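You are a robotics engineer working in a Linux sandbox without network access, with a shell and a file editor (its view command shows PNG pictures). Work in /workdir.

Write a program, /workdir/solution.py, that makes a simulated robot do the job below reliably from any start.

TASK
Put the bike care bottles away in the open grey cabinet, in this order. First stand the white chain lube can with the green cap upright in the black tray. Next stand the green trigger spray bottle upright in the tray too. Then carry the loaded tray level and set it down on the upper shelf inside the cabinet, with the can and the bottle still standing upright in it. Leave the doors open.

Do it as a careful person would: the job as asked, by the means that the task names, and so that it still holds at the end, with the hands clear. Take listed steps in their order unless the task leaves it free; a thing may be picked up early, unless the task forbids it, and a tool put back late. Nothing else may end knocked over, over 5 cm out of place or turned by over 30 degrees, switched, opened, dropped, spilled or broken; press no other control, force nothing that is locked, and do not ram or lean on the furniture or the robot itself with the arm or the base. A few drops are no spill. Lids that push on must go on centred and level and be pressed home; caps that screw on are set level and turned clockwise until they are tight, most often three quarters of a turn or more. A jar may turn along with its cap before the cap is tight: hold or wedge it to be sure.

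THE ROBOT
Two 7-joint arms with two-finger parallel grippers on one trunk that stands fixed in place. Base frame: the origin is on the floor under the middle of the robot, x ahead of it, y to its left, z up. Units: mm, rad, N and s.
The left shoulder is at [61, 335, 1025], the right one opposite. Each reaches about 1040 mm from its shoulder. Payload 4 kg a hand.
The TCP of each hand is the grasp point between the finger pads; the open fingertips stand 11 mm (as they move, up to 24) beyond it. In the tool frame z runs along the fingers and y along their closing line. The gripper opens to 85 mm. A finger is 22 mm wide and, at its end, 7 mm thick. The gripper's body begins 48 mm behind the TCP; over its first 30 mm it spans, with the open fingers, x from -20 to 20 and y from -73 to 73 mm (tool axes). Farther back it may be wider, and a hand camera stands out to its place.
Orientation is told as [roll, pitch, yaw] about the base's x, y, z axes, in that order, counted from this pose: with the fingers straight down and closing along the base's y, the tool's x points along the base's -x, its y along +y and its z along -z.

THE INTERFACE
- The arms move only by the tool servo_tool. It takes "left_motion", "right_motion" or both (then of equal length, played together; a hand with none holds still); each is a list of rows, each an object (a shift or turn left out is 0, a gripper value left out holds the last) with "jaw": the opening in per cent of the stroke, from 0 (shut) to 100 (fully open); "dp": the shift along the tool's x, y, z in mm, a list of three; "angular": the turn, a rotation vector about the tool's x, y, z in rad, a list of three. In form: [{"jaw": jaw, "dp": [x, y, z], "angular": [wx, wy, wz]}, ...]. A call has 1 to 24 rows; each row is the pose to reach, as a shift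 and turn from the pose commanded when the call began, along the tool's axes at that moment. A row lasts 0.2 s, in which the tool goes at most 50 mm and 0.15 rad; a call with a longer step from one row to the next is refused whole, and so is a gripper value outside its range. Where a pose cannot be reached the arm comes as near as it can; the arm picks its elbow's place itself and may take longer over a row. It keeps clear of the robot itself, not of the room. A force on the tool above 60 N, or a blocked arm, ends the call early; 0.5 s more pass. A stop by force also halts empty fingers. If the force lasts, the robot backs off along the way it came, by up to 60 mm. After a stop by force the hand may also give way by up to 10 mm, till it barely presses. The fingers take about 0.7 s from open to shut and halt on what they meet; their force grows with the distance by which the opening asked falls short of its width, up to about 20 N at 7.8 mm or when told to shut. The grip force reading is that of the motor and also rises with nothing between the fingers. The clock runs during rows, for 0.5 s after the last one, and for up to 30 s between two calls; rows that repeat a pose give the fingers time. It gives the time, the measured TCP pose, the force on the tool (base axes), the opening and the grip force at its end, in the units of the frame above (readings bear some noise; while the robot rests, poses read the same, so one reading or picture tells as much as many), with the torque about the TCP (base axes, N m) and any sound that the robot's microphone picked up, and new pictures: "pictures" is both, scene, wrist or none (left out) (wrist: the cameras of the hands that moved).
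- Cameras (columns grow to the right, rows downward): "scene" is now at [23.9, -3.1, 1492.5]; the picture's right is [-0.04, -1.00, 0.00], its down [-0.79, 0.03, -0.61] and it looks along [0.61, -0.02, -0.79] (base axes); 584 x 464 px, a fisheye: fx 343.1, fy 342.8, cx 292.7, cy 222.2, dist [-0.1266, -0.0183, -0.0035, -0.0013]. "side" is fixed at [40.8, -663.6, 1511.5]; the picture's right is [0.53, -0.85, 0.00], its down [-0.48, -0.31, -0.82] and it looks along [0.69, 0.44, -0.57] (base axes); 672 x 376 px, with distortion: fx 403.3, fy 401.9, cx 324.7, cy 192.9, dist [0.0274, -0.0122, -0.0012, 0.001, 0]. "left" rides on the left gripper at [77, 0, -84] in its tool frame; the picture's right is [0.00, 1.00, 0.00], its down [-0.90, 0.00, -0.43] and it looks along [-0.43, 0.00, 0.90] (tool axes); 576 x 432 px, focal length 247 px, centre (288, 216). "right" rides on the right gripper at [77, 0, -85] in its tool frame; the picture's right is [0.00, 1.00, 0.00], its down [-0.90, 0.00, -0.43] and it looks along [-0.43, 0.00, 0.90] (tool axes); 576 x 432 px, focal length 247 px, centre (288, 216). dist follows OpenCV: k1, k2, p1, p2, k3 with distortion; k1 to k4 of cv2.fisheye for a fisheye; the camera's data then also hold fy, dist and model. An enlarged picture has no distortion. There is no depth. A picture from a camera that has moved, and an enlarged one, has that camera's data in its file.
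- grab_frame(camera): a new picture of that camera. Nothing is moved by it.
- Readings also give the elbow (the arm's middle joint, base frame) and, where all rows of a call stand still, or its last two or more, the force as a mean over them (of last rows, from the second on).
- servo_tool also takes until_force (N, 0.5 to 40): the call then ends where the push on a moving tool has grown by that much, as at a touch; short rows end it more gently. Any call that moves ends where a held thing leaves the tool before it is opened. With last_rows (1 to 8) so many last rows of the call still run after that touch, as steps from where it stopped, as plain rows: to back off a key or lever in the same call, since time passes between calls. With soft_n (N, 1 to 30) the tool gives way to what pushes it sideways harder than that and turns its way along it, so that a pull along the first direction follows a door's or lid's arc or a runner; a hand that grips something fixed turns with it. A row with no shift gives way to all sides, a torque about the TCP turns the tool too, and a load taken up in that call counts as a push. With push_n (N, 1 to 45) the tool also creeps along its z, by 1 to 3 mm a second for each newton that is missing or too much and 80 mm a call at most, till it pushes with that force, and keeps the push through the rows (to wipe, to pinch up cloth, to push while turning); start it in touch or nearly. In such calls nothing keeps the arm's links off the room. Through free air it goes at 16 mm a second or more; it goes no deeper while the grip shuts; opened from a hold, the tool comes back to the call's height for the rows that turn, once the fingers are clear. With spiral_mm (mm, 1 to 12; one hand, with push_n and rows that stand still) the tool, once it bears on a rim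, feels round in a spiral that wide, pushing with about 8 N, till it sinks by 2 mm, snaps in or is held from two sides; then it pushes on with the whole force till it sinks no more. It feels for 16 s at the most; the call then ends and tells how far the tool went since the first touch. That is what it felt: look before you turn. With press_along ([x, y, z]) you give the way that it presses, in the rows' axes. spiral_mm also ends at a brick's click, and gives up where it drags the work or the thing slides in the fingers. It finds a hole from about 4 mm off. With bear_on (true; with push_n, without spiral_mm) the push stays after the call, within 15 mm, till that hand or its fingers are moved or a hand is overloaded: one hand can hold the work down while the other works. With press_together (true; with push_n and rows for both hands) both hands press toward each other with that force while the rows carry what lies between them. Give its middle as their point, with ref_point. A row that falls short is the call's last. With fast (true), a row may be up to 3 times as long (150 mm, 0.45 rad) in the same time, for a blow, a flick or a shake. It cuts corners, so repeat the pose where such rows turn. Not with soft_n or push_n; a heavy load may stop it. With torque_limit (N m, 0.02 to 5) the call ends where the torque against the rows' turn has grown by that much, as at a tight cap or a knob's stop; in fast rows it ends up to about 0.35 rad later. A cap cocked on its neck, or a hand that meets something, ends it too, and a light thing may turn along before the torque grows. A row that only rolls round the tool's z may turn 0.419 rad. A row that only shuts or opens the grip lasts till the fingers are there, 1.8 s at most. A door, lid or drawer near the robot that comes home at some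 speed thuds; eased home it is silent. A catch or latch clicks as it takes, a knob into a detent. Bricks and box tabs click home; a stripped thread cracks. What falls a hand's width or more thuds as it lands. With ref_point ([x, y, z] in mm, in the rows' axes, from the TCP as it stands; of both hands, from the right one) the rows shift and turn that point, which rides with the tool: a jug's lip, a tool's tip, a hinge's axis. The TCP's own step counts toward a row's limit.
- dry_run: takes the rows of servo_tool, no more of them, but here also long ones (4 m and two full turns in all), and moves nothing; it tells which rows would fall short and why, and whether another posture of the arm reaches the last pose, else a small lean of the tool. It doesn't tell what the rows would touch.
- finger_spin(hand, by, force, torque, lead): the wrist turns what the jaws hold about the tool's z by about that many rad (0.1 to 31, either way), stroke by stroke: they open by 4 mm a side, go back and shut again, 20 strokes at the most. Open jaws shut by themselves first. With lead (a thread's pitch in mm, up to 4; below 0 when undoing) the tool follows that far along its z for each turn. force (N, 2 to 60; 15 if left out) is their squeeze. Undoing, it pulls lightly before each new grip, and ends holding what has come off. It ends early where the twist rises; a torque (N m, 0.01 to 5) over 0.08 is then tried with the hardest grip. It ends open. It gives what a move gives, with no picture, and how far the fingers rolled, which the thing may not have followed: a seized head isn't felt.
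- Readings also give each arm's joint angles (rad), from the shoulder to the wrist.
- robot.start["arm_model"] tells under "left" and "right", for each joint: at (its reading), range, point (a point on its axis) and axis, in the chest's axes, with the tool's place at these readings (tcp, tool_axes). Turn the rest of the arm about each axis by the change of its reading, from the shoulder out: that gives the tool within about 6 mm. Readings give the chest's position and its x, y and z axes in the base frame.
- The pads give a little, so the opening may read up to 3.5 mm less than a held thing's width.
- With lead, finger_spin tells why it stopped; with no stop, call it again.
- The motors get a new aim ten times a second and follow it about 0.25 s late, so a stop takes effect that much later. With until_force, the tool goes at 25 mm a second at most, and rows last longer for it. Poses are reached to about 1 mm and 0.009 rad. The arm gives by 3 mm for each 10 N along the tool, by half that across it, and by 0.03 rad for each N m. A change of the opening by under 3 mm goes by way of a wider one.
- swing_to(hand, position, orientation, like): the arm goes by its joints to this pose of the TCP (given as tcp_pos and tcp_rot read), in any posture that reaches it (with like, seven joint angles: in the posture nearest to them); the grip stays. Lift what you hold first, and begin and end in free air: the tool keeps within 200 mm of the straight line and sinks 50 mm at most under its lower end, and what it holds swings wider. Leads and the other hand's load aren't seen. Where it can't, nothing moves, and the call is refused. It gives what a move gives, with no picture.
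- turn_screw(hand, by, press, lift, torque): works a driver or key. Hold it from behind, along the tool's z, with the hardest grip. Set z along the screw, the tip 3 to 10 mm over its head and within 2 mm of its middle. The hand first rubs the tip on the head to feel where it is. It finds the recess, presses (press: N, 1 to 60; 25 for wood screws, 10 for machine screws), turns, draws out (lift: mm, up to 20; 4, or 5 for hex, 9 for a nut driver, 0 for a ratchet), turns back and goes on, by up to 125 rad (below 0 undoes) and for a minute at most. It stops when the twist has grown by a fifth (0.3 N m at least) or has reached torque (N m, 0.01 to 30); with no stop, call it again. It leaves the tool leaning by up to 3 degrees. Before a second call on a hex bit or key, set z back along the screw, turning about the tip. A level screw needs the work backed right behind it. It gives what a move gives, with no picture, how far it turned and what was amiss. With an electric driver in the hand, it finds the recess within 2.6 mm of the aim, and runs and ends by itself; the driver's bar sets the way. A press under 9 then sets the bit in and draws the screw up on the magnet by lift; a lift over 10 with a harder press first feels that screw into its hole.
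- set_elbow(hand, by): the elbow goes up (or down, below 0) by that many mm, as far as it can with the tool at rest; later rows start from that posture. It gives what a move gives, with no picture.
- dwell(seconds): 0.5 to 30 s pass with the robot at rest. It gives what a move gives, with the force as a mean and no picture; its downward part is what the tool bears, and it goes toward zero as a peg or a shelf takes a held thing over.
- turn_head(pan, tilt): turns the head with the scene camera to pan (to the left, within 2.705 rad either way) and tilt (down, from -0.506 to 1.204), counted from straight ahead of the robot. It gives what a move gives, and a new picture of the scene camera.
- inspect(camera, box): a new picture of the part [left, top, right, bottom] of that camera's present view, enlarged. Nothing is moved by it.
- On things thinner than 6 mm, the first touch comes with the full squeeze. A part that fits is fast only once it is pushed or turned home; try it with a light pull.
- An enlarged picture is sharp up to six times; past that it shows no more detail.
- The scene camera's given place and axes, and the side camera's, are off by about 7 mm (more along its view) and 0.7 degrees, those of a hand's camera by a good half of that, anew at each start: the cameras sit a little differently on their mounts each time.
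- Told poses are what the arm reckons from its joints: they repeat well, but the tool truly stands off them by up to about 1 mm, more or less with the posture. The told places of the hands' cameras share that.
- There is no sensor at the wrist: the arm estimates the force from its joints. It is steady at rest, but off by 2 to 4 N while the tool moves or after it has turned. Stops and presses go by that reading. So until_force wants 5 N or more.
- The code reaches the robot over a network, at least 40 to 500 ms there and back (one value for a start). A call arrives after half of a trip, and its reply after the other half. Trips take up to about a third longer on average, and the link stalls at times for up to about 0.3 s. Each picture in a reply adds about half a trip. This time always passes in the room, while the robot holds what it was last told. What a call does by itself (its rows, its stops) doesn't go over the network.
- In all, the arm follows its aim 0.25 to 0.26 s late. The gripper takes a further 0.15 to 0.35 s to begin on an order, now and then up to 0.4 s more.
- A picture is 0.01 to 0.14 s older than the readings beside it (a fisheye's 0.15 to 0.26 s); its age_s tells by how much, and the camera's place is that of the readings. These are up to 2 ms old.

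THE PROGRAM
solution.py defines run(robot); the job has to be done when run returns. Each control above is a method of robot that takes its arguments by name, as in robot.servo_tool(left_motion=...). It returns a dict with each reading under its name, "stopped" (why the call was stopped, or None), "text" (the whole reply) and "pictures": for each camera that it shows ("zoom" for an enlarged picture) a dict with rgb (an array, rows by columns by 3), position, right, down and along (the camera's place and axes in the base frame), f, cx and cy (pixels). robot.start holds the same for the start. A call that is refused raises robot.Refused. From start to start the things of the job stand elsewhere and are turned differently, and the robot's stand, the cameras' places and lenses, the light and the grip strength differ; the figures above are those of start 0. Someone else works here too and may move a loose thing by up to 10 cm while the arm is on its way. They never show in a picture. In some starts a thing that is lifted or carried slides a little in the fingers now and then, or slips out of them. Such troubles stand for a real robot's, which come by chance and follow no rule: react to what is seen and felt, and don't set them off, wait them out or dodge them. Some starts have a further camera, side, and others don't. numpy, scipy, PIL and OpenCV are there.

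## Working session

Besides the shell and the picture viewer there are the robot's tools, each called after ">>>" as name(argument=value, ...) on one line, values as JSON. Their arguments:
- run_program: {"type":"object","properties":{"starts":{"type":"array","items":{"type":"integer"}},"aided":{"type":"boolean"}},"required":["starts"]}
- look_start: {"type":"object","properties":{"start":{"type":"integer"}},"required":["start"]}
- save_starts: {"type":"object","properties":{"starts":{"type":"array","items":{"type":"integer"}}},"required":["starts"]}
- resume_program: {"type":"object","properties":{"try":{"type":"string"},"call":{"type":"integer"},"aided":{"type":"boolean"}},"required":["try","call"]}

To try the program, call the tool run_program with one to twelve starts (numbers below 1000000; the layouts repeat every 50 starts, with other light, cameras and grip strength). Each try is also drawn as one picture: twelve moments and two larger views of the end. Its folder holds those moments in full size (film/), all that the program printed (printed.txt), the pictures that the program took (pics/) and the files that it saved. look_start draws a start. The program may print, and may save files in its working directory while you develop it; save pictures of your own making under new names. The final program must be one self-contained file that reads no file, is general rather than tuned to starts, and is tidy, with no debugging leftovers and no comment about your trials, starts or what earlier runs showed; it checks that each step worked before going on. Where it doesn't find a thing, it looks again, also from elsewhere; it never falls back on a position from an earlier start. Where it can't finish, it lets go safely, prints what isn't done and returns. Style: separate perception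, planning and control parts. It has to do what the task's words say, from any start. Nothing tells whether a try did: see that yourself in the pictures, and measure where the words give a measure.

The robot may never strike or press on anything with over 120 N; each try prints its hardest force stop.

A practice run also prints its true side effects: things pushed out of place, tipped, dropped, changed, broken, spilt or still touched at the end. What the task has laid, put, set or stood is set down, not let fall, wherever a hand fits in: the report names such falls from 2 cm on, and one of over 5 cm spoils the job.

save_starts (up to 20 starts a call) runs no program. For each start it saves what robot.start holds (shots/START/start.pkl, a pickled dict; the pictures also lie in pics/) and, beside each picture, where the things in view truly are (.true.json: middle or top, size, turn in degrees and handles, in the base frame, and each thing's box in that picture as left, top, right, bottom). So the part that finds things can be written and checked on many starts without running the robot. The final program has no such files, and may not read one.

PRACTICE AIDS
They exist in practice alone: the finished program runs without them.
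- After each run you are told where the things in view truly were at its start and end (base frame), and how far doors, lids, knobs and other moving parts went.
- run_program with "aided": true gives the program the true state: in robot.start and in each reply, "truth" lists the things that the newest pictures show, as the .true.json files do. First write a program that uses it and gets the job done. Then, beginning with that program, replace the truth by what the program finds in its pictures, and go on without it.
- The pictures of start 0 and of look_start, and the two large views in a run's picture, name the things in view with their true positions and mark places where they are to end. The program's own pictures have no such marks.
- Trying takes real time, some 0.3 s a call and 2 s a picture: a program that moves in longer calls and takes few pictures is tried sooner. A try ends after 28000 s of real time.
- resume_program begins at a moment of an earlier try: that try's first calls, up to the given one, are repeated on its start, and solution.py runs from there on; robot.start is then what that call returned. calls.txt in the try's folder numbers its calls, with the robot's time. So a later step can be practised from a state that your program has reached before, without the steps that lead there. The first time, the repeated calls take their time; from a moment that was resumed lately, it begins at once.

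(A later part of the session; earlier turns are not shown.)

```bash
cd /workdir && sed -n 331,600p src/c_plan.py
```

```text
        """The thing's poses, and the comfort of carrying it from each hold to the goal beside it and letting go."""
        hover, grips = self.hover_poses(name, goals, detour), GRIPS[name]
        poses = np.array(np.broadcast_arrays(self.things[name], *hover, goals))
        inland = -edge_distance(origin(inverse(self.cabinet) @ hover)).max(0)
        free = self.load_comfort(name, hover, self.loose_prisms([name]) + self.fixed[2:5]) + 0.2
        leaving = np.maximum(1 - length(origin(hover) - origin(hover[0])) / 80, 0)
        free += leaving * np.maximum(FAIR + 0.1 - free[0], 0)           # it may start in touch with another thing
        comfort = np.min([self.reach_comfort(side, poses @ holds).min(0), np.maximum(inland / 40, FAIR + 0.05),
                          free.min(0)], 0)
        live = np.flatnonzero(comfort > least)
        if len(live):
            tools = poses[:, live] @ holds[live]
            path, on_way = self.follow(side, joints[live], tools, grips.width, [name])
            way_out = sampled([tools[-1], backed(tools[-1], grips.standoff)])
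            _, on_way_out = self.follow(side, path[-1], way_out, grips.opening, [name])
            comfort[live] = np.minimum(comfort[live], np.minimum(on_way, on_way_out))
        return poses, comfort

    def best_route(self, side, name, joints, holds, goals, costs, least):
        """The best of the paired holds and goals: (its index, its route, its score), or None."""
        best = None
        costs = costs + 0.04 * gap(self.things[name], goals)[1]
        for detour in (0, 70, -70, 140, -140, 220, -220):
            poses, comfort = self.routes(side, name, joints, holds, goals, detour, least)
            score = np.where(comfort > least, comfort - costs - abs(detour) / 2000, -np.inf)
            i = score.argmax()
            if comfort[i] > least and (best is None or score[i] > best[2]):
                best = i, Route(poses[:, i], comfort[i]), score[i]
            if best and best[1].comfort > GOOD:
                break
        return best

    def transfer(self, name, goals):
        """The best pick from which the thing can be put at one of the goals: (pick, route), or None."""
        grips, options = GRIPS[name], []
        for side in SIDES:
            index, ready, holding, comfort = self.approaches(side, name, grips)
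            costs = grips.costs[index] + self.effort(side, ready) + 1 - comfort
            pick, goal = grid(np.arange(len(index)), np.arange(len(goals)))
            costs = costs[pick]
            bound = self.reach_comfort(side, raised(goals[goal], LIFT[name]) @ grips.tools[index[pick]])
            spin = gap(self.things[name], goals)[1][goal]
            variety = 0.15 * np.random.default_rng(self.seed).random(len(pick))
            keep = best_first(bound - costs - 0.04 * spin - variety, 260)
            keep = keep[bound[keep] > FAIR]
            pick, goal = pick[keep], goal[keep]
            found = len(keep) and self.best_route(side, name, holding[pick], grips.tools[index[pick]],
                                                  goals[goal], costs[keep], FAIR)
            if found:
                i, route, score = pick[found[0]], found[1], found[2]
                options.append((score, Pick(side, ready[i], grips.tools[index[i]]),
                                route._replace(comfort=min(route.comfort, comfort[i]))))
        return max(options, key=lambda option: option[0])[1:] if options else None

    def onward(self, side, name, hold, goals):
        """The route for a thing that is already in the hand, if need be to a goal turned a little; or None."""
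        for yaws in ([0], [-7, 7], [-14, 14]):
            ends = np.concatenate([goals @ turn("z", yaw * DEG) for yaw in yaws])
            found = self.best_route(side, name, np.tile(self.joints[side], (len(ends), 1)),
                                    np.tile(hold, (len(ends), 1, 1)), ends, np.zeros(len(ends)), BARE)
            if found:
                return found[1]
        return None

    def stopover(self, name, goals=None):
        """A transfer to a free spot on the top, with goals to one from which they can be reached; or None."""
        x, y, yaw = grid(np.arange(70, 321, 50), np.arange(-300, 301, 50), np.arange(0, 360, 30) * DEG)
        spots = self.cabinet @ placed(x, y, TOP_Z, yaw)
        spots = spots[prism_distance(origin(spots), self.loose_prisms([name])) > 90]
        for _ in range(12):
            plan = self.transfer(name, spots)
            if not plan:
                break
            spot = plan[1].poses[-1]
            further = plan if goals is None else self.imagining(**{name: spot}).transfer(name, goals)
            if further and further[1].comfort > DECENT:
                return plan
            distance, spin = gap(spot, spots)
            spots = spots[distance + 100 * spin > 110]
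        return None

    def stretches(self, name, path):
        """A path cut into stretches, very short ones where the thing would meet the tray's wall if it slid down."""
        path = sampled(path, 5.0, 0.05)
        distance, spin = gap(path[:-1], path[1:])
        foot = foot_balls(name)
        room = (self.rim_distance(path[1:, None] @ shift(*foot[:, :3].T)) - foot[:, 3]).min(-1)
        at_wall = (np.abs(room + 5) < 18) & (name != "tray")
        gone = np.cumsum(np.maximum(distance, 100 * spin) / np.where(at_wall, RIM_STRETCH, STRETCH))
        marks = np.linspace(0, gone[-1], int(gone[-1]) + 2)[1:-1]
        return np.split(path[1:], np.searchsorted(gone, marks) + 1)

    def spot_nearby(self, name):
        """The held thing's pose, made level, above the nearest spot where it can stand on the top or in the tray."""
        pose, shifts = self.things[name], level_shifts(self.cabinet, 130, 5)
        poses = shift(*shifts.T) @ placed(*origin(pose), yaw_of(pose))
        foot, standing = foot_balls(name), at_height(poses, TOP_Z + TRAY_FLOOR)
        on_top = edge_distance(carried(inverse(self.cabinet) @ standing, foot[:, :3])) + foot[:, 3] < 0
        in_tray = np.abs(carried(inverse(self.things["tray"]) @ standing, foot[:, :3])[..., :2])
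        inside = (in_tray + foot[:, 3:] < FLOOR_HALF).all((1, 2))
        room = np.where(inside, self.load_comfort(name, standing, self.loose_prisms([name, "tray"])),
                        self.load_comfort(name, standing, self.loose_prisms([name])))
        return poses[(length(shifts) + 1000 * ~((room > 0.4) & on_top.all(1))).argmin()]

    # ---- carrying the loaded tray

    def balance(self):
        """The x in the tray's frame at which it is pinched: the fingertips come to lie under its centre of mass."""
        places = [origin(inverse(self.things["tray"]) @ self.things[name])[0] for name in WEIGHT]
        return np.average(places, weights=list(WEIGHT.values())) - 4

    def firm_under(self, name, poses):
        """Whether a thing, if it were set down from each of these poses, would stand on the top or the shelf."""
        x, _, z = origin(inverse(self.cabinet) @ poses).T
        return x > np.where(z > TOP_Z - 100, 0, SHELF_FRONT) + (60 if name == "tray" else 20)

    def tray_ways(self, grips):
        """Likely ways (T, N) for the tray down the cabinet's front and onto the shelf, and a score for each."""
        y, yaw = grid(np.arange(-200, 261, 20), np.arange(-45, 46, 15) * DEG)
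        descents = np.array([placed(x - tray_extent(yaw), y, z, yaw) for x, z in DESCENT])
        descents, down = self.promising(descents, grips, 0.25 * np.abs(yaw))
        inset, y, yaw = grid([0, 8], np.arange(-220, 221, 15), np.array([-20, -10, 0, 10, 20, 30, 45]) * DEG)
        x = SHELF_FRONT + inset + tray_extent(yaw)
        entries = np.array([placed(-40, y, SHELF_Z + ENTRY_LIFT, yaw), placed(x - 30, y, SHELF_Z + CARRY_LIFT, yaw),
                            placed(x, y, SHELF_Z + CARRY_LIFT - 3, yaw), placed(x, y, SHELF_Z, yaw)])
        entries, inward = self.promising(entries, grips, 0.6 * np.abs(yaw) + 0.1 * (inset == 0))
        first, second = grid(np.arange(descents.shape[1]), np.arange(entries.shape[1]))
        ways = np.concatenate([descents[:, first], entries[:, second]])
        comfort = np.minimum(down[first], inward[second]).max(-1).min(-1)
        distance, spin = gap(descents[-1, first], entries[0, second])
        score = comfort - distance / 2500 - 0.1 * spin + 0.03 * np.random.default_rng(self.seed).random(len(comfort))
        return ways[:, comfort > 0], score[comfort > 0]

    def promising(self, stretches, grips, costs):
        """The best of some stretches (T, N) of the tray's way, and a rating for each hand's every grip."""
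        stretches = self.cabinet @ stretches
        trays = sampled(list(stretches), 70.0)
        around = [p for i, p in enumerate(self.fixed) if i != SHELF_PRISM] + list(self.posts.values())
        fit = np.minimum(self.load_comfort("tray", trays, around).min(0) + 0.4, 1.0)
        reach = np.stack([self.reach_comfort(side, trays[:, :, None] @ grips[side].tools).min(0) for side in grips], 1)
        rating = np.minimum(reach, fit[:, None, None]) - costs[:, None, None]
        keep = best_first(rating.max(-1).min(-1) + 0.5 * rating.mean(-1).min(-1), 50)
        return stretches[:, keep], rating[keep]

    def carry(self, carriers, attempts=24, enough=GOOD):
        """These hands' picks and the tray's route to the shelf, or None."""
        start, grips = self.things["tray"], carry_grips(carriers, self.balance())
        entries = {side: self.approaches(side, "tray", grips[side], LOAD, shared=len(grips) == 2) for side in grips}
        if not all(len(entry[0]) for entry in entries.values()):
            return None
        best, (ways, scores) = None, self.tray_ways(grips)
        for _ in range(min(attempts, len(scores))):
            i = scores.argmax()
            found = self.best_picks([start, raised(start, CARRY_LIFT), *ways[:, i]], grips, entries)
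            comfort = found.route.comfort if found else FAIR - 0.1
            if found and (best is None or comfort > best.route.comfort):
                best = found
            if comfort > enough:
                break
            distance, spin = gap(ways[:, i, None], ways)
            scores -= 0.5 * (1 - comfort) * np.exp(-distance / 60 - spin / 0.2).mean(0)     # like ways fare alike
            scores[i] = -np.inf
        return best

    def best_picks(self, poses, grips, entries):
        """The carry with the picks that take the tray through the poses most comfortably, or None."""
        trays, tracks, shared = sampled(poses), [], len(entries) == 2
        for side, (index, ready, holding, comfort) in entries.items():
            tools = trays[:, None] @ grips[side].tools[index]
            tools = np.concatenate([tools, sampled([tools[-1], backed(tools[-1], CARRY_STANDOFF)])[1:]])
            path, on_way = self.follow(side, holding, tools, TRAY_OPENING, WEIGHT, shared)
            comfort = np.minimum(np.minimum(comfort, on_way), self.links_comfort(side, path[:len(trays)], trays))
            score = comfort - grips[side].costs[index] - 0.5 * self.effort(side, ready)
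            keep = [i for i in best_first(score, 8) if comfort[i] > FAIR]
            if not keep:
                return None
            tracks.append(([Pick(side, ready[i], grips[side].tools[index[i]]) for i in keep],
                           comfort[keep], score[keep], *self.arms[side].balls(path[:, keep], TRAY_OPENING)))
        picks, comforts, scores, centres, (radii, *_) = zip(*tracks)
        comfort, score = comforts[0], scores[0]
        if shared:
            left, right = np.broadcast_arrays(centres[0][:, :, None], centres[1][:, None])
            apart = (ball_distance(left, right, radii) - radii).min((0, -1)) / LINK_ROOM
            comfort, score = np.minimum(np.minimum.outer(*comforts), apart), np.add.outer(*scores)
        best = np.unravel_index((comfort + 0.5 * score).argmax(), comfort.shape)
        if comfort[best] <= FAIR:
            return None
        return Carry([options[i] for options, i in zip(picks, best)], Route(poses, comfort[best]))

    def links_comfort(self, side, path, trays):
        """How well the arm's links keep clear of what stands in the tray, along joint paths (T, N)."""
        centres, radii = self.arms[side].balls(path, TRAY_OPENING)
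        links = slice(len(LINK_BALLS) - 2)
        as_at_start = carried((self.things["tray"] @ inverse(trays))[:, None], centres[..., links, :])
        return (prism_distance(as_at_start, self.loose_prisms(["tray"])) - radii[links]).min((0, -1)) / LINK_ROOM

    # ---- where the tray is loaded

    def loading_places(self, carriers):
        """Tray poses near the front of the top, the most promising first, and no two much alike."""
        x, y, yaw = grid(np.arange(105, 266, 20), np.arange(-160, 241, 20), np.arange(-30, 46, 15) * DEG)
        places = np.concatenate([self.things["tray"][None], self.cabinet @ placed(x, y, TOP_Z, yaw)])
        local = inverse(self.cabinet) @ places
        balls = thing_balls("tray")
        room = (prism_distance(carried(places, balls[:, :3]), self.loose_prisms(["tray"])) - balls[:, 3]).min(-1)
        distance, spin = gap(self.things["tray"], places)
        reach = np.min([self.reach_comfort(side, raised(places, CARRY_LIFT)[:, None] @ grips.tools[2:6])
                        for side, grips in carry_grips(carriers, 0.0).items()], (0, 2))
        score = (np.minimum(room / 50, reach) - 0.25 * np.abs(yaw_of(local)) - origin(local)[:, 0] / 1000
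                 - np.abs(origin(local)[:, 1] - 50) / 1200 - distance / 4000 - 0.03 * spin)
        score[0] += 0.35
        usable = (room > 22) & (reach > FAIR)
        while usable.any():
            place = places[np.where(usable, score, -np.inf).argmax()]
            distance, spin = gap(place, places)
            usable &= distance + 150 * spin > 55
            yield place

    def seats(self, name, carriers):
        """The poses in which the can may stand in the tray's far half, or the bottle before it."""
        tray = self.things["tray"]
        if name == "can":
            return tray @ placed(*can_seat(carriers), TRAY_FLOOR, np.arange(0, 360, 15) * DEG)
        can_front = origin(inverse(tray) @ self.things["can"])[0] - CAN_RADIUS
        return tray @ placed((can_front - FLOOR_HALF[0]) / 2, 0, TRAY_FLOOR, np.array([0, np.pi]))

    def loading_place(self):
        """The best tray pose found from which the rest of the job can be done, and the hands that carry it then."""
        for carriers in CARRIERS:
            rated = []
            for place in itertools.islice(self.loading_places(carriers), 10):
                rated.append((self.rate_place(place, carriers), place))
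                if rated[-1][0] > DECENT:
                    break
            comfort, place = max(rated, key=lambda pair: pair[0], default=(0, None))
            if comfort > FAIR:
                return place, carriers
        raise Failure("there is no place at which the tray can be loaded")

    def rate_place(self, place, carriers):
        """The least comfort of bringing the tray to a place, loading it there and carrying it off in these hands."""
        planner, comfort = self, 1.0
        for name in ("tray", *LOAD):
            goals = either_way(place) if name == "tray" else planner.seats(name, carriers)
            if name != "tray" or not np.allclose(place, self.things["tray"]):
                plan = planner.transfer(name, goals)
                if not plan and name == "tray":
                    return 0.0
                comfort = min(comfort, plan[1].comfort if plan else FAIR + 0.01)      # it would take a stopover
            planner = planner.imagining(**{name: goals[0]})
        carry = planner.carry(carriers, 12, min(comfort, DECENT))
        return min(comfort, carry.route.comfort) if carry else 0.0
```

>>> run_program(starts=[162,163,164,166,167,168,169,170,171,172,173,174])

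```text
start 162: the program ran to its end; ended at 409 s after 334 calls; force stops 0; side effects: none; picture: runs/048_start162/film.png
truly, at the start (base frame, mm): chain lube can middle [622.0, -103.0, 981.0], turned -130.0 degrees; gear tray top [895.0, -66.0, 903.0], turned -10.0 degrees; bike cleaner bottle middle [846.0, -235.0, 1012.0], turned 6.0 degrees; gear tray middle [895.0, -66.0, 917.0], turned -10.0 degrees; top garage cabinet shelf top [777.0, -120.0, 482.0], turned -90.0 degrees; lid middle [622.0, -103.0, 1053.0], turned -130.0 degrees
truly, at the end (base frame, mm): chain lube can middle [735.0, -109.0, 567.0], turned -142.0 degrees; gear tray top [689.0, -100.0, 485.0], turned 80.0 degrees; bike cleaner bottle middle [643.0, -90.0, 598.0], turned -11.0 degrees; gear tray middle [689.0, -100.0, 499.0], turned 80.0 degrees; top garage cabinet shelf top [777.0, -120.0, 482.0], turned -90.0 degrees; bike cleaner bottle trigger middle [613.0, -84.0, 666.0], turned to -0.0 degrees (shut 0.0, open 20.0); lid middle [735.0, -109.0, 639.0], turned -142.0 degrees; left garage cabinet door middle [369.0, 265.0, 470.0], turned to 105.0 degrees (shut 0.0, open 105.0); masking tape middle [826.0, -224.0, 494.0], turned -88.0 degrees; right garage cabinet door middle [369.0, -506.0, 470.0], turned to 105.0 degrees (shut 0.0, open 105.0); funnel middle [901.0, -7.0, 544.0], turned -96.0 degrees
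truly, parts that move: bike cleaner bottle trigger turns from 0 (shut) to 20 (open) degrees: -0 at the start, -0 to -0 on the way, -0 at the end; top tool cabinet drawer slides from 0 (shut) to 375 (open) mm: 0 at the start, 0 to 0 on the way, 0 at the end; second tool cabinet drawer slides from 0 (shut) to 375 (open) mm: 0 at the start, 0 to 0 on the way, 0 at the end; third tool cabinet drawer slides from 0 (shut) to 375 (open) mm: 0 at the start, 0 to 0 on the way, 0 at the end; left garage cabinet door turns from 0 (shut) to 105 (open) degrees: 105 at the start, 105 to 105 on the way, 105 at the end; right garage cabinet door turns from 0 (shut) to 105 (open) degrees: 105 at the start, 105 to 105 on the way, 105 at the end
   slid tray 14 look 9
Setback: the tray is slipping out of the fingers.
   snag 38 row 4 (right hand): the force on the tool changed
   slid bottle 21 look 39
Setback: the bottle is slipping out of the fingers.
The loaded tray stands on the upper shelf.

start 163: the program ran to its end; ended at 337 s after 236 calls; force stops 0; side effects: none; picture: runs/048_start163/film.png
truly, at the start (base frame, mm): chain lube can middle [847.0, 205.0, 981.0], turned -64.0 degrees; gear tray top [700.0, -215.0, 903.0], turned 180.0 degrees; bike cleaner bottle middle [861.0, -205.0, 1012.0], turned 17.0 degrees; gear tray middle [700.0, -215.0, 917.0], turned 180.0 degrees; top garage cabinet shelf top [777.0, -120.0, 482.0], turned -90.0 degrees; lid middle [847.0, 205.0, 1053.0], turned -64.0 degrees; bike cleaner bottle trigger middle [832.0, -214.0, 1080.0], turned to -0.0 degrees (shut 0.0, open 20.0)
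truly, at the end (base frame, mm): chain lube can middle [743.0, -93.0, 567.0], turned -71.0 degrees; gear tray top [695.0, -86.0, 485.0], turned 80.0 degrees; bike cleaner bottle middle [652.0, -80.0, 598.0], turned -7.0 degrees; gear tray middle [695.0, -86.0, 499.0], turned 80.0 degrees; top garage cabinet shelf top [777.0, -120.0, 482.0], turned -90.0 degrees; bike cleaner bottle trigger middle [622.0, -76.0, 666.0], turned to -0.0 degrees (shut 0.0, open 20.0); lid middle [743.0, -93.0, 639.0], turned -71.0 degrees; funnel middle [836.0, 58.0, 544.0], turned -96.0 degrees; masking tape middle [826.0, -224.0, 494.0], turned -88.0 degrees; left garage cabinet door middle [369.0, 265.0, 470.0], turned to 105.0 degrees (shut 0.0, open 105.0); right garage cabinet door middle [369.0, -506.0, 470.0], turned to 105.0 degrees (shut 0.0, open 105.0)
truly, parts that move: bike cleaner bottle trigger turns from 0 (shut) to 20 (open) degrees: -0 at the start, -0 to -0 on the way, -0 at the end; left garage cabinet door turns from 0 (shut) to 105 (open) degrees: 105 at the start, 105 to 105 on the way, 105 at the end; right garage cabinet door turns from 0 (shut) to 105 (open) degrees: 105 at the start, 105 to 105 on the way, 105 at the end
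   slid tray -6 look 47
The loaded tray stands on the upper shelf.

start 164: the program ran to its end; ended at 394 s after 268 calls; force stops 0; side effects: none; picture: runs/048_start164/film.png
truly, at the start (base frame, mm): chain lube can middle [660.0, 69.0, 981.0], turned 68.0 degrees; gear tray top [874.0, -111.0, 903.0], turned -163.0 degrees; bike cleaner bottle middle [689.0, -415.0, 1012.0], turned -26.0 degrees; gear tray middle [874.0, -111.0, 917.0], turned -163.0 degrees; top garage cabinet shelf top [777.0, -120.0, 482.0], turned -90.0 degrees; lid middle [660.0, 69.0, 1053.0], turned 68.0 degrees; bike cleaner bottle trigger middle [661.0, -401.0, 1080.0], turned to -0.0 degrees (shut 0.0, open 20.0)
truly, at the end (base frame, mm): chain lube can middle [734.0, -97.0, 567.0], turned 57.0 degrees; gear tray top [687.0, -85.0, 485.0], turned 78.0 degrees; bike cleaner bottle middle [644.0, -74.0, 598.0], turned -14.0 degrees; gear tray middle [687.0, -85.0, 499.0], turned 78.0 degrees; top garage cabinet shelf top [777.0, -120.0, 482.0], turned -90.0 degrees; bike cleaner bottle trigger middle [614.0, -67.0, 666.0], turned to -0.0 degrees (shut 0.0, open 20.0); lid middle [734.0, -97.0, 639.0], turned 57.0 degrees; masking tape middle [826.0, -224.0, 494.0], turned -88.0 degrees; left garage cabinet door middle [369.0, 265.0, 470.0], turned to 105.0 degrees (shut 0.0, open 105.0); right garage cabinet door middle [369.0, -506.0, 470.0], turned to 105.0 degrees (shut 0.0, open 105.0); funnel middle [913.0, -7.0, 544.0], turned -96.0 degrees
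truly, parts that move: bike cleaner bottle trigger turns from 0 (shut) to 20 (open) degrees: -0 at the start, -0 to -0 on the way, -0 at the end; top tool cabinet drawer slides from 0 (shut) to 375 (open) mm: 0 at the start, 0 to 0 on the way, 0 at the end; left garage cabinet door turns from 0 (shut) to 105 (open) degrees: 105 at the start, 105 to 105 on the way, 105 at the end; right garage cabinet door turns from 0 (shut) to 105 (open) degrees: 105 at the start, 105 to 105 on the way, 105 at the end
Setback: the tray is no longer where it was.
Setback: a swing went astray (None).
The loaded tray stands on the upper shelf.

start 166: the program ran to its end; ended at 449 s after 306 calls; force stops 0; side effects: none; picture: runs/048_start166/film.png
truly, at the start (base frame, mm): chain lube can middle [607.0, 141.0, 981.0], turned 137.0 degrees; gear tray top [688.0, -65.0, 903.0], turned 37.0 degrees; bike cleaner bottle middle [851.0, -446.0, 1012.0], turned -29.0 degrees; gear tray middle [688.0, -65.0, 917.0], turned 37.0 degrees; top garage cabinet shelf top [777.0, -170.0, 482.0], turned -90.0 degrees; top tool cabinet drawer middle [661.0, 700.0, 872.0], slid to 0.0 (shut 0.0, open 375.0); grease remover jug middle [790.0, 500.0, 1094.0], turned -90.0 degrees; lid middle [790.0, 500.0, 1220.0], turned -90.0 degrees; microfibre cloth middle [759.0, 829.0, 963.0], its own corners [[929.0, 995.0, 963.0], [605.0, 997.0, 964.0], [597.0, 674.0, 963.0], [920.0, 672.0, 965.0]], 100% lying open; second tool cabinet drawer middle [661.0, 700.0, 779.0], slid to 0.0 (shut 0.0, open 375.0)
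truly, at the end (base frame, mm): chain lube can middle [735.0, -136.0, 567.0], turned 125.0 degrees; gear tray top [688.0, -132.0, 485.0], turned 80.0 degrees; bike cleaner bottle middle [644.0, -124.0, 598.0], turned -11.0 degrees; gear tray middle [688.0, -132.0, 499.0], turned 80.0 degrees; top garage cabinet shelf top [777.0, -170.0, 482.0], turned -90.0 degrees; bike cleaner bottle trigger middle [614.0, -118.0, 666.0], turned to -0.0 degrees (shut 0.0, open 20.0); lid middle [735.0, -136.0, 639.0], turned 125.0 degrees; masking tape middle [826.0, -274.0, 494.0], turned -88.0 degrees; left garage cabinet door middle [369.0, 216.0, 470.0], turned to 105.0 degrees (shut 0.0, open 105.0); funnel middle [836.0, -2.0, 544.0], turned -96.0 degrees; right garage cabinet door middle [369.0, -556.0, 470.0], turned to 105.0 degrees (shut 0.0, open 105.0)
truly, parts that move: top tool cabinet drawer slides from 0 (shut) to 375 (open) mm: 0 at the start, 0 to 0 on the way, 0 at the end; second tool cabinet drawer slides from 0 (shut) to 375 (open) mm: 0 at the start, 0 to 0 on the way, 0 at the end; bike cleaner bottle trigger turns from 0 (shut) to 20 (open) degrees: -0 at the start, -0 to -0 on the way, -0 at the end; left garage cabinet door turns from 0 (shut) to 105 (open) degrees: 105 at the start, 105 to 105 on the way, 105 at the end; right garage cabinet door turns from 0 (shut) to 105 (open) degrees: 105 at the start, 105 to 105 on the way, 105 at the end
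Setback: the tray is no longer where it was.
   slid bottle 25 look 39
The loaded tray stands on the upper shelf.

start 167: the program ran to its end; ended at 326 s after 193 calls; force stops 0; side effects: none; picture: runs/048_start167/film.png
truly, at the start (base frame, mm): chain lube can middle [925.0, 209.0, 981.0], turned 61.0 degrees; gear tray top [740.0, -204.0, 903.0], turned -82.0 degrees; bike cleaner bottle middle [791.0, -378.0, 1012.0], turned -64.0 degrees; gear tray middle [740.0, -204.0, 917.0], turned -82.0 degrees; top garage cabinet shelf top [777.0, -120.0, 482.0], turned -90.0 degrees; lid middle [790.0, 550.0, 1220.0], turned -90.0 degrees; grease remover jug middle [790.0, 550.0, 1094.0], turned -90.0 degrees; top tool cabinet drawer middle [661.0, 750.0, 872.0], slid to 0.0 (shut 0.0, open 375.0); bike cleaner bottle trigger middle [778.0, -351.0, 1080.0], turned to -0.0 degrees (shut 0.0, open 20.0)
truly, at the end (base frame, mm): chain lube can middle [743.0, -96.0, 567.0], turned 5.0 degrees; gear tray top [695.0, -85.0, 485.0], turned -103.0 degrees; bike cleaner bottle middle [653.0, -75.0, 598.0], turned -12.0 degrees; gear tray middle [695.0, -85.0, 499.0], turned -103.0 degrees; top garage cabinet shelf top [777.0, -120.0, 482.0], turned -90.0 degrees; bike cleaner bottle trigger middle [623.0, -69.0, 666.0], turned to -0.0 degrees (shut 0.0, open 20.0); lid middle [743.0, -96.0, 639.0], turned 5.0 degrees; masking tape middle [826.0, -224.0, 494.0], turned -88.0 degrees; left garage cabinet door middle [369.0, 266.0, 470.0], turned to 105.0 degrees (shut 0.0, open 105.0); funnel middle [893.0, -7.0, 544.0], turned -96.0 degrees; right garage cabinet door middle [369.0, -506.0, 470.0], turned to 105.0 degrees (shut 0.0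, open 105.0)
truly, parts that move: top tool cabinet drawer slides from 0 (shut) to 375 (open) mm: 0 at the start, 0 to 0 on the way, 0 at the end; bike cleaner bottle trigger turns from 0 (shut) to 20 (open) degrees: -0 at the start, -0 to -0 on the way, -0 at the end; left garage cabinet door turns from 0 (shut) to 105 (open) degrees: 105 at the start, 105 to 105 on the way, 105 at the end; right garage cabinet door turns from 0 (shut) to 105 (open) degrees: 105 at the start, 105 to 105 on the way, 105 at the end
The loaded tray stands on the upper shelf.

start 168: the program ran to its end; ended at 477 s after 335 calls; force stops 0; side effects: none; picture: runs/048_start168/film.png
truly, at the start (base frame, mm): chain lube can middle [608.0, -84.0, 981.0], turned 171.0 degrees; gear tray top [779.0, -197.0, 903.0], turned 2.0 degrees; bike cleaner bottle middle [627.0, -364.0, 1012.0], turned 80.0 degrees; gear tray middle [779.0, -197.0, 917.0], turned 2.0 degrees; top garage cabinet shelf top [777.0, -120.0, 482.0], turned -90.0 degrees; lid middle [608.0, -84.0, 1053.0], turned 171.0 degrees; bike cleaner bottle trigger middle [622.0, -394.0, 1080.0], turned to -0.0 degrees (shut 0.0, open 20.0)
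truly, at the end (base frame, mm): chain lube can middle [721.0, -9.0, 567.0], turned 173.0 degrees; bike cleaner bottle middle [645.0, -7.0, 598.0], turned -178.0 degrees; gear tray middle [674.0, -8.0, 499.0], turned 90.0 degrees; top garage cabinet shelf top [777.0, -120.0, 482.0], turned -90.0 degrees; bike cleaner bottle trigger middle [676.0, -6.0, 666.0], turned to -0.0 degrees (shut 0.0, open 20.0); lid middle [721.0, -9.0, 639.0], turned 173.0 degrees; left garage cabinet door middle [369.0, 265.0, 470.0], turned to 105.0 degrees (shut 0.0, open 105.0); funnel middle [836.0, -62.0, 544.0], turned -96.0 degrees; masking tape middle [826.0, -224.0, 494.0], turned -88.0 degrees
truly, parts that move: bike cleaner bottle trigger turns from 0 (shut) to 20 (open) degrees: -0 at the start, -0 to -0 on the way, -0 at the end; left garage cabinet door turns from 0 (shut) to 105 (open) degrees: 105 at the start, 105 to 105 on the way, 105 at the end; second tool cabinet drawer slides from 0 (shut) to 375 (open) mm: 0 at the start, 0 to 0 on the way, 0 at the end; top tool cabinet drawer slides from 0 (shut) to 375 (open) mm: 0 at the start, 0 to 0 on the way, 0 at the end; third tool cabinet drawer slides from 0 (shut) to 375 (open) mm: 0 at the start, 0 to 0 on the way, 0 at the end; right garage cabinet door turns from 0 (shut) to 105 (open) degrees: 105 at the start, 105 to 105 on the way, 105 at the end
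Setback: the tray is no longer where it was.
   slid tray 11 look 15
Setback: the tray is slipping out of the fingers.
   slid tray 5 look 63
   slid tray -6 look 64
The loaded tray stands on the upper shelf.

start 169: the program ran to its end; ended at 322 s after 282 calls; force stops 0; side effects: none; picture: runs/048_start169/film.png
truly, at the start (base frame, mm): chain lube can middle [826.0, 115.0, 981.0], turned -54.0 degrees; gear tray top [838.0, -78.0, 903.0], turned 164.0 degrees; bike cleaner bottle middle [703.0, -351.0, 1012.0], turned -104.0 degrees; gear tray middle [838.0, -78.0, 917.0], turned 164.0 degrees; top garage cabinet shelf top [777.0, -120.0, 482.0], turned -90.0 degrees; bike cleaner bottle trigger middle [710.0, -321.0, 1080.0], turned to -0.0 degrees (shut 0.0, open 20.0)
truly, at the end (base frame, mm): chain lube can middle [721.0, 3.0, 567.0], turned -93.0 degrees; gear tray top [676.0, 4.0, 485.0], turned 90.0 degrees; bike cleaner bottle middle [647.0, 3.0, 598.0], turned 179.0 degrees; gear tray middle [676.0, 4.0, 499.0], turned 90.0 degrees; bike cleaner bottle trigger middle [678.0, 3.0, 666.0], turned to -0.0 degrees (shut 0.0, open 20.0); left garage cabinet door middle [369.0, 265.0, 470.0], turned to 105.0 degrees (shut 0.0, open 105.0); lid middle [721.0, 3.0, 639.0], turned -93.0 degrees; funnel middle [836.0, 70.0, 544.0], turned -96.0 degrees; masking tape middle [826.0, -224.0, 494.0], turned -88.0 degrees; right garage cabinet door middle [369.0, -506.0, 470.0], turned to 105.0 degrees (shut 0.0, open 105.0)
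truly, parts that move: bike cleaner bottle trigger turns from 0 (shut) to 20 (open) degrees: -0 at the start, -0 to -0 on the way, -0 at the end; left garage cabinet door turns from 0 (shut) to 105 (open) degrees: 105 at the start, 105 to 105 on the way, 105 at the end; right garage cabinet door turns from 0 (shut) to 105 (open) degrees: 105 at the start, 105 to 105 on the way, 105 at the end
   slid tray 15 look 9
Setback: the tray is slipping out of the fingers.
   slid can 20 look 18
The can slid in the fingers; gripping it again.
   slid bottle 20 look 33
The bottle slid in the fingers; gripping it again.
   slid bottle 18 look 37
The bottle slid in the fingers; gripping it again.
   slid tray 7 look 58
   slid tray -5 look 59
The loaded tray stands on the upper shelf.

start 170: the program ran to its end; ended at 265 s after 231 calls; force stops 0; side effects: none; picture: runs/048_start170/film.png
truly, at the start (base frame, mm): chain lube can middle [656.0, 152.0, 981.0], turned 59.0 degrees; gear tray top [796.0, -192.0, 903.0], turned 173.0 degrees; bike cleaner bottle middle [812.0, -439.0, 1012.0], turned -93.0 degrees; gear tray middle [796.0, -192.0, 917.0], turned 173.0 degrees; top garage cabinet shelf top [777.0, -120.0, 482.0], turned -90.0 degrees; lid middle [790.0, 550.0, 1220.0], turned -90.0 degrees; grease remover jug middle [790.0, 550.0, 1094.0], turned -90.0 degrees; top tool cabinet drawer middle [662.0, 750.0, 872.0], slid to 0.0 (shut 0.0, open 375.0)
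truly, at the end (base frame, mm): chain lube can middle [720.0, 8.0, 567.0], turned 57.0 degrees; gear tray top [672.0, 10.0, 485.0], turned 88.0 degrees; bike cleaner bottle middle [629.0, 11.0, 598.0], turned -1.0 degrees; gear tray middle [672.0, 10.0, 499.0], turned 88.0 degrees; top garage cabinet shelf top [777.0, -120.0, 482.0], turned -90.0 degrees; bike cleaner bottle trigger middle [598.0, 12.0, 666.0], turned to -0.0 degrees (shut 0.0, open 20.0); lid middle [720.0, 8.0, 639.0], turned 57.0 degrees; left garage cabinet door middle [369.0, 265.0, 470.0], turned to 105.0 degrees (shut 0.0, open 105.0); masking tape middle [826.0, -224.0, 494.0], turned -88.0 degrees; funnel middle [836.0, 72.0, 544.0], turned -96.0 degrees; right garage cabinet door middle [369.0, -506.0, 470.0], turned to 105.0 degrees (shut 0.0, open 105.0)
truly, parts that move: top tool cabinet drawer slides from 0 (shut) to 375 (open) mm: 0 at the start, 0 to 0 on the way, 0 at the end; bike cleaner bottle trigger turns from 0 (shut) to 20 (open) degrees: -0 at the start, -0 to -0 on the way, -0 at the end; left garage cabinet door turns from 0 (shut) to 105 (open) degrees: 105 at the start, 105 to 105 on the way, 105 at the end; right garage cabinet door turns from 0 (shut) to 105 (open) degrees: 105 at the start, 105 to 105 on the way, 105 at the end
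The loaded tray stands on the upper shelf.

start 171: the program ran to its end; ended at 386 s after 234 calls; force stops 0; side effects: none; picture: runs/048_start171/film.png
truly, at the start (base frame, mm): chain lube can middle [697.0, 198.0, 981.0], turned 31.0 degrees; gear tray top [782.0, -14.0, 903.0], turned -131.0 degrees; bike cleaner bottle middle [617.0, -406.0, 1012.0], turned -46.0 degrees; gear tray middle [782.0, -14.0, 917.0], turned -131.0 degrees; top garage cabinet shelf top [777.0, -120.0, 482.0], turned -90.0 degrees; bike cleaner bottle trigger middle [596.0, -384.0, 1080.0], turned to -0.0 degrees (shut 0.0, open 20.0)
truly, at the end (base frame, mm): chain lube can middle [733.0, -64.0, 567.0], turned 20.0 degrees; gear tray top [686.0, -55.0, 485.0], turned -101.0 degrees; bike cleaner bottle middle [643.0, -46.0, 598.0], turned -12.0 degrees; gear tray middle [686.0, -55.0, 499.0], turned -101.0 degrees; top garage cabinet shelf top [777.0, -120.0, 482.0], turned -90.0 degrees; bike cleaner bottle trigger middle [613.0, -40.0, 666.0], turned to -0.0 degrees (shut 0.0, open 20.0); lid middle [733.0, -64.0, 639.0], turned 20.0 degrees; masking tape middle [826.0, -224.0, 494.0], turned -88.0 degrees; left garage cabinet door middle [369.0, 265.0, 470.0], turned to 105.0 degrees (shut 0.0, open 105.0); funnel middle [863.0, -7.0, 544.0], turned -96.0 degrees; right garage cabinet door middle [369.0, -506.0, 470.0], turned to 105.0 degrees (shut 0.0, open 105.0)
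truly, parts that move: bike cleaner bottle trigger turns from 0 (shut) to 20 (open) degrees: -0 at the start, -0 to -0 on the way, -0 at the end; left garage cabinet door turns from 0 (shut) to 105 (open) degrees: 105 at the start, 105 to 105 on the way, 105 at the end; right garage cabinet door turns from 0 (shut) to 105 (open) degrees: 105 at the start, 105 to 105 on the way, 105 at the end
The loaded tray stands on the upper shelf.

start 172: the program ran to its end; ended at 370 s after 278 calls; force stops 0; side effects: none; picture: runs/048_start172/film.png
truly, at the start (base frame, mm): chain lube can middle [652.0, 70.0, 981.0], turned 180.0 degrees; gear tray top [645.0, -112.0, 903.0], turned -78.0 degrees; bike cleaner bottle middle [844.0, -325.0, 1012.0], turned -85.0 degrees; gear tray middle [645.0, -112.0, 917.0], turned -78.0 degrees; top garage cabinet shelf top [777.0, -120.0, 482.0], turned -90.0 degrees; lid middle [652.0, 70.0, 1053.0], turned 180.0 degrees
truly, at the end (base frame, mm): chain lube can middle [742.0, -96.0, 567.0], turned 166.0 degrees; bike cleaner bottle middle [669.0, -80.0, 598.0], turned 167.0 degrees; gear tray middle [695.0, -84.0, 499.0], turned -100.0 degrees; top garage cabinet shelf top [777.0, -120.0, 482.0], turned -90.0 degrees; bike cleaner bottle trigger middle [699.0, -87.0, 666.0], turned to -0.0 degrees (shut 0.0, open 20.0); lid middle [742.0, -96.0, 639.0], turned 166.0 degrees; masking tape middle [826.0, -224.0, 494.0], turned -88.0 degrees; funnel middle [920.0, -7.0, 544.0], turned -96.0 degrees; left garage cabinet door middle [369.0, 266.0, 470.0], turned to 105.0 degrees (shut 0.0, open 105.0); right garage cabinet door middle [369.0, -506.0, 470.0], turned to 105.0 degrees (shut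 0.0, open 105.0)
truly, parts that move: bike cleaner bottle trigger turns from 0 (shut) to 20 (open) degrees: -0 at the start, -0 to -0 on the way, -0 at the end; left garage cabinet door turns from 0 (shut) to 105 (open) degrees: 105 at the start, 105 to 105 on the way, 105 at the end; right garage cabinet door turns from 0 (shut) to 105 (open) degrees: 105 at the start, 105 to 105 on the way, 105 at the end
   snag 17 row 10 (left hand): the force on the tool changed
   slid can 46 look 18
Setback: the can is slipping out of the fingers.
   snag 39 row 5 (right hand): the force on the tool changed
The loaded tray stands on the upper shelf.

start 173: the program ran to its end; ended at 362 s after 239 calls; force stops 0; side effects: none; picture: runs/048_start173/film.png
truly, at the start (base frame, mm): chain lube can middle [691.0, 109.0, 981.0], turned 44.0 degrees; gear tray top [659.0, -139.0, 903.0], turned 179.0 degrees; bike cleaner bottle middle [852.0, -453.0, 1012.0], turned 32.0 degrees; gear tray middle [659.0, -139.0, 917.0], turned 179.0 degrees; top garage cabinet shelf top [777.0, -170.0, 482.0], turned -90.0 degrees; grease remover jug middle [790.0, 500.0, 1094.0], turned -90.0 degrees; top tool cabinet drawer middle [661.0, 700.0, 872.0], slid to 0.0 (shut 0.0, open 375.0); lid middle [790.0, 500.0, 1220.0], turned -90.0 degrees; second tool cabinet drawer middle [661.0, 700.0, 779.0], slid to 0.0 (shut 0.0, open 375.0); microfibre cloth middle [760.0, 829.0, 963.0], its own corners [[929.0, 994.0, 963.0], [605.0, 996.0, 964.0], [597.0, 673.0, 963.0], [920.0, 671.0, 965.0]], 100% lying open
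truly, at the end (base frame, mm): chain lube can middle [734.0, -113.0, 567.0], turned 33.0 degrees; gear tray top [687.0, -103.0, 485.0], turned 78.0 degrees; bike cleaner bottle middle [643.0, -93.0, 598.0], turned -13.0 degrees; gear tray middle [687.0, -103.0, 499.0], turned 78.0 degrees; top garage cabinet shelf top [777.0, -170.0, 482.0], turned -90.0 degrees; bike cleaner bottle trigger middle [614.0, -86.0, 666.0], turned to -0.0 degrees (shut 0.0, open 20.0); lid middle [734.0, -113.0, 639.0], turned 33.0 degrees; masking tape middle [826.0, -274.0, 494.0], turned -88.0 degrees; left garage cabinet door middle [369.0, 215.0, 470.0], turned to 105.0 degrees (shut 0.0, open 105.0); funnel middle [836.0, 30.0, 544.0], turned -96.0 degrees; right garage cabinet door middle [369.0, -556.0, 470.0], turned to 105.0 degrees (shut 0.0, open 105.0)
truly, parts that move: top tool cabinet drawer slides from 0 (shut) to 375 (open) mm: 0 at the start, 0 to 0 on the way, 0 at the end; second tool cabinet drawer slides from 0 (shut) to 375 (open) mm: 0 at the start, 0 to 0 on the way, 0 at the end; bike cleaner bottle trigger turns from 0 (shut) to 20 (open) degrees: -0 at the start, -0 to -0 on the way, -0 at the end; left garage cabinet door turns from 0 (shut) to 105 (open) degrees: 105 at the start, 105 to 105 on the way, 105 at the end; right garage cabinet door turns from 0 (shut) to 105 (open) degrees: 105 at the start, 105 to 105 on the way, 105 at the end
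   slid tray 4 look 46
The loaded tray stands on the upper shelf.

start 174: the program ran to its end; ended at 264 s after 240 calls; force stops 0; side effects: none; picture: runs/048_start174/film.png
truly, at the start (base frame, mm): chain lube can middle [671.0, 27.0, 981.0], turned 1.0 degrees; gear tray top [686.0, -167.0, 903.0], turned 146.0 degrees; bike cleaner bottle middle [652.0, -390.0, 1012.0], turned 160.0 degrees; gear tray middle [686.0, -167.0, 917.0], turned 146.0 degrees; top garage cabinet shelf top [777.0, -120.0, 482.0], turned -90.0 degrees; lid middle [671.0, 27.0, 1053.0], turned 1.0 degrees
truly, at the end (base frame, mm): chain lube can middle [733.0, -93.0, 567.0], turned -10.0 degrees; gear tray top [686.0, -84.0, 485.0], turned 79.0 degrees; bike cleaner bottle middle [658.0, -81.0, 598.0], turned 167.0 degrees; gear tray middle [686.0, -84.0, 499.0], turned 79.0 degrees; top garage cabinet shelf top [777.0, -120.0, 482.0], turned -90.0 degrees; bike cleaner bottle trigger middle [688.0, -88.0, 666.0], turned to -0.0 degrees (shut 0.0, open 20.0); lid middle [733.0, -93.0, 639.0], turned -10.0 degrees; masking tape middle [826.0, -224.0, 494.0], turned -88.0 degrees; funnel middle [867.0, -7.0, 544.0], turned -96.0 degrees; left garage cabinet door middle [369.0, 265.0, 470.0], turned to 105.0 degrees (shut 0.0, open 105.0); right garage cabinet door middle [369.0, -506.0, 470.0], turned to 105.0 degrees (shut 0.0, open 105.0)
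truly, parts that move: bike cleaner bottle trigger turns from 0 (shut) to 20 (open) degrees: -0 at the start, -0 to -0 on the way, -0 at the end; left garage cabinet door turns from 0 (shut) to 105 (open) degrees: 105 at the start, 105 to 105 on the way, 105 at the end; right garage cabinet door turns from 0 (shut) to 105 (open) degrees: 105 at the start, 105 to 105 on the way, 105 at the end
The loaded tray stands on the upper shelf.
```

View /workdir/runs/048_start170/film.png

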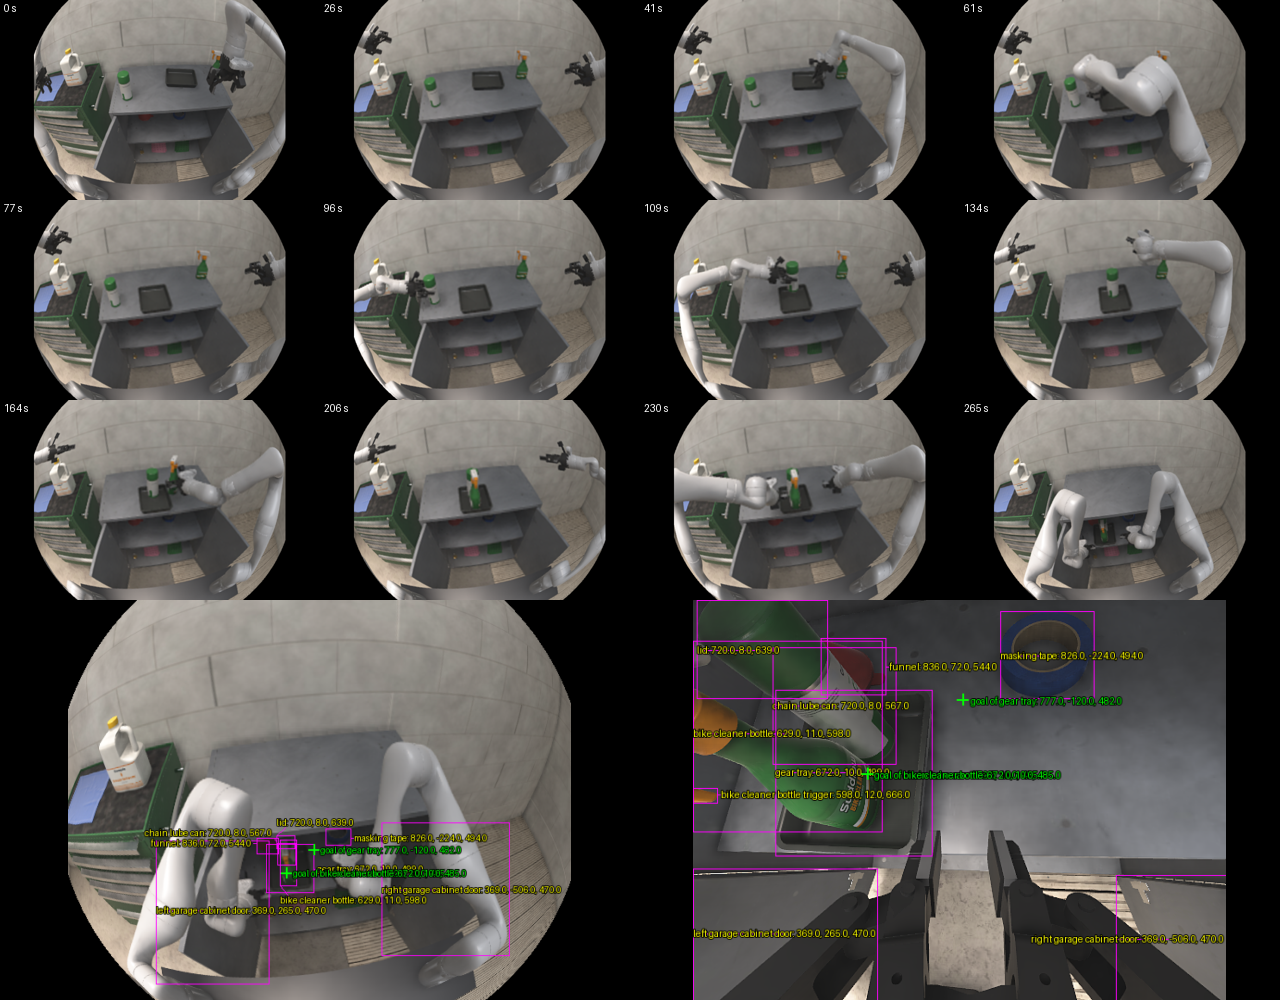

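```bash
cd /workdir && cat /tmp/sw2.py | head -60; grep -h 'swing off' runs/048*/log.txt | cut -c1-220; cat dev/spy.py
```

```text
import numpy as np,glob
np.set_printoptions(precision=2,suppress=True,linewidth=200)
D=[];N=[]
for f in sorted(glob.glob('runs/*/swings.txt')):
    d=np.loadtxt(f,ndmin=2); D.append(d); N+=[f.split('/')[1]]*len(d)
D=np.vstack(D); N=np.array(N); e=D[:,0]; L=D[:,8:15]; G=D[:,15:22]
print(len(e))
for name,col,edges in (('q2',1,[-2,-1,-.8,-.6,-.5,-.4,-.3,-.2,-.1,0,.1,.2,.4,.6,.8,1,1.2,1.4,2]),('q6',5,[-2.2,-1,-.6,-.5,-.4,-.3,0,.3,.4,.5,.6,.8,1,2.2])):
    print(name)
    for a,b in zip(edges,edges[1:]):
        m=(L[:,col]>=a)&(L[:,col]<b)
        if m.any(): print('  %.1f..%.1f n %d  >0.2: %d  >0.5: %d max %.2f'%(a,b,m.sum(),(e[m]>.2).sum(),(e[m]>.5).sum(),e[m].max()))
for i in np.flatnonzero(e>0.3): print(N[i],'%.2f'%e[i],L[i],G[i])
   swing off 1.37 right from [-1.13, 0.5, -1.06, 0.62, -0.18, 1.25, 0.14] like [-0.62, 0.42, -0.74, 0.97, -0.41, 0.54, 0.12] got [-0.09, 0.34, 0.22, 1.0, -1.11, 0.74, 0.45] t: 209.2 | left_tcp_pos: [458.8, 344.9, 1116.0]
   swing off 0.21 right from [-0.09, 0.32, -0.17, 1.96, -0.12, 0.15, -0.04] like [0.28, 0.29, -0.01, 2.06, 0.04, 0.06, -0.35] got [0.32, 0.28, 0.04, 2.06, -0.1, 0.06, -0.21] t: 231.8 | left_tcp_pos: [589.0, 11.0, 979.8] 
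# dev only: records looks and logs
import pickle,time
np.set_printoptions(precision=1,suppress=True,linewidth=200)
def desc(T,C=np.eye(4)):
    T=inverse(C)@T; return '(%.0f %.0f %.0f %.0f t%.0f)'%(*origin(T),yaw_of(T)/DEG,tilt_of(T)/DEG)
LOG=[]
def log(*a):
    open('log.txt','a').write(' '.join(map(str,a))+'\n')
_digest=Sight.digest
def digest(self,pictures,held):
    d=self.driver; guess=dict(self.things); t=time.process_time()
    before=dict(known=dict(self.known),cov=self.covariance.copy(),mounts=dict(self.mounts),pads=set(self.pads_found))
    _digest(self,pictures,held); LOG.append(0); C=self.things['cabinet']
    pics={c:{**p,'rgb':cv2.imencode('.jpg',p['rgb'],[cv2.IMWRITE_JPEG_QUALITY,97,cv2.IMWRITE_JPEG_SAMPLING_FACTOR,cv2.IMWRITE_JPEG_SAMPLING_FACTOR_444])[1]} for c,p in pictures.items()}
    pickle.dump(dict(pics=pics,guess=guess,after=dict(self.things),held=list(held),before=before,clutter=self.clutter,readings={k:v for k,v in d.readings.items() if k not in('pictures','text','truth')}),open('look%03d.pkl'%len(LOG),'wb'))
    log('%3d t%.0f %.1fs'%(len(LOG),d.readings['t'],time.process_time()-t),'w %.0f %.0f'%(d.opening('left'),d.opening('right')),*['%s%s%s %.2f'%(n[:3],'*' if n in held else '',desc(self.things[n],C if n!='cabinet' else np.eye(4)),self.support(n)) for n in self.things])
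Sight.digest=digest
def wrap(cls,name,show=lambda a,r:''):
    f=getattr(cls,name)
    def g(self,*a,**k):
        if cls is Job: log('>',name,*[x for x in a if isinstance(x,str)])
        t=time.process_time(); r=f(self,*a,**k)
        if cls is not Job: log('  ',name,'%.1fs'%(time.process_time()-t),show(self,a,r))
        return r
    setattr(cls,name,g)
for n in('survey','move','set_aside','take','carry_tray','let_go','withdraw','release','bear'): wrap(Job,n)
wrap(Planner,'loading_place',lambda s,a,r: (desc(r[0],s.cabinet),r[1]))
wrap(Planner,'carry',lambda s,a,r: r and ('%.2f'%r.route.comfort,desc(r.route.poses[-1],s.cabinet)))
wrap(Planner,'transfer',lambda s,a,r: r and (a[0],r[0].side,'%.2f'%r[1].comfort))
_print=print
def print(*a): _print(*a); log('!!',*a)
_check=Job.check_hold
def check(self):
    r=_check(self)
    if abs(r)>4: print('   slid',self.held,'%.0f'%r,'look',len(LOG))
    return r
Job.check_hold=check
_call=Driver.call
def call(self,control,**k):
    j0={s:self.joints(s) for s in SIDES}
    r=_call(self,control,**k)
    if control=='swing_to':
        j=self.joints(k['hand']); e=length(j-np.array(k['like']))
        open('swings.txt','a').write(' '.join('%.3f'%x for x in [e,*j0[k['hand']],*k['like'],*j])+'\n')
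        if e>0.2 or r.get('stopped'): log('   swing off %.2f'%e,k['hand'],'from',np.round(j0[k['hand']],2).tolist(),'like',np.round(k['like'],2).tolist(),'got',np.round(j,2).tolist(),r['text'][:300].replace('\n',' | '))
    if r.get('stopped') and k.get('until_force')==SNAG_FORCE: print('   snag',len(LOG),r['stopped'][11:60])
    if r.get('stopped') and not k.get('until_force'): log('   stopped',control,r['stopped'])
    if 'thud' in r['text'] or 'sound' in r['text']: log('   sound',[l for l in r['text'].split('\n') if 'thud' in l or 'sound' in l])
    return r
Driver.call=call
```

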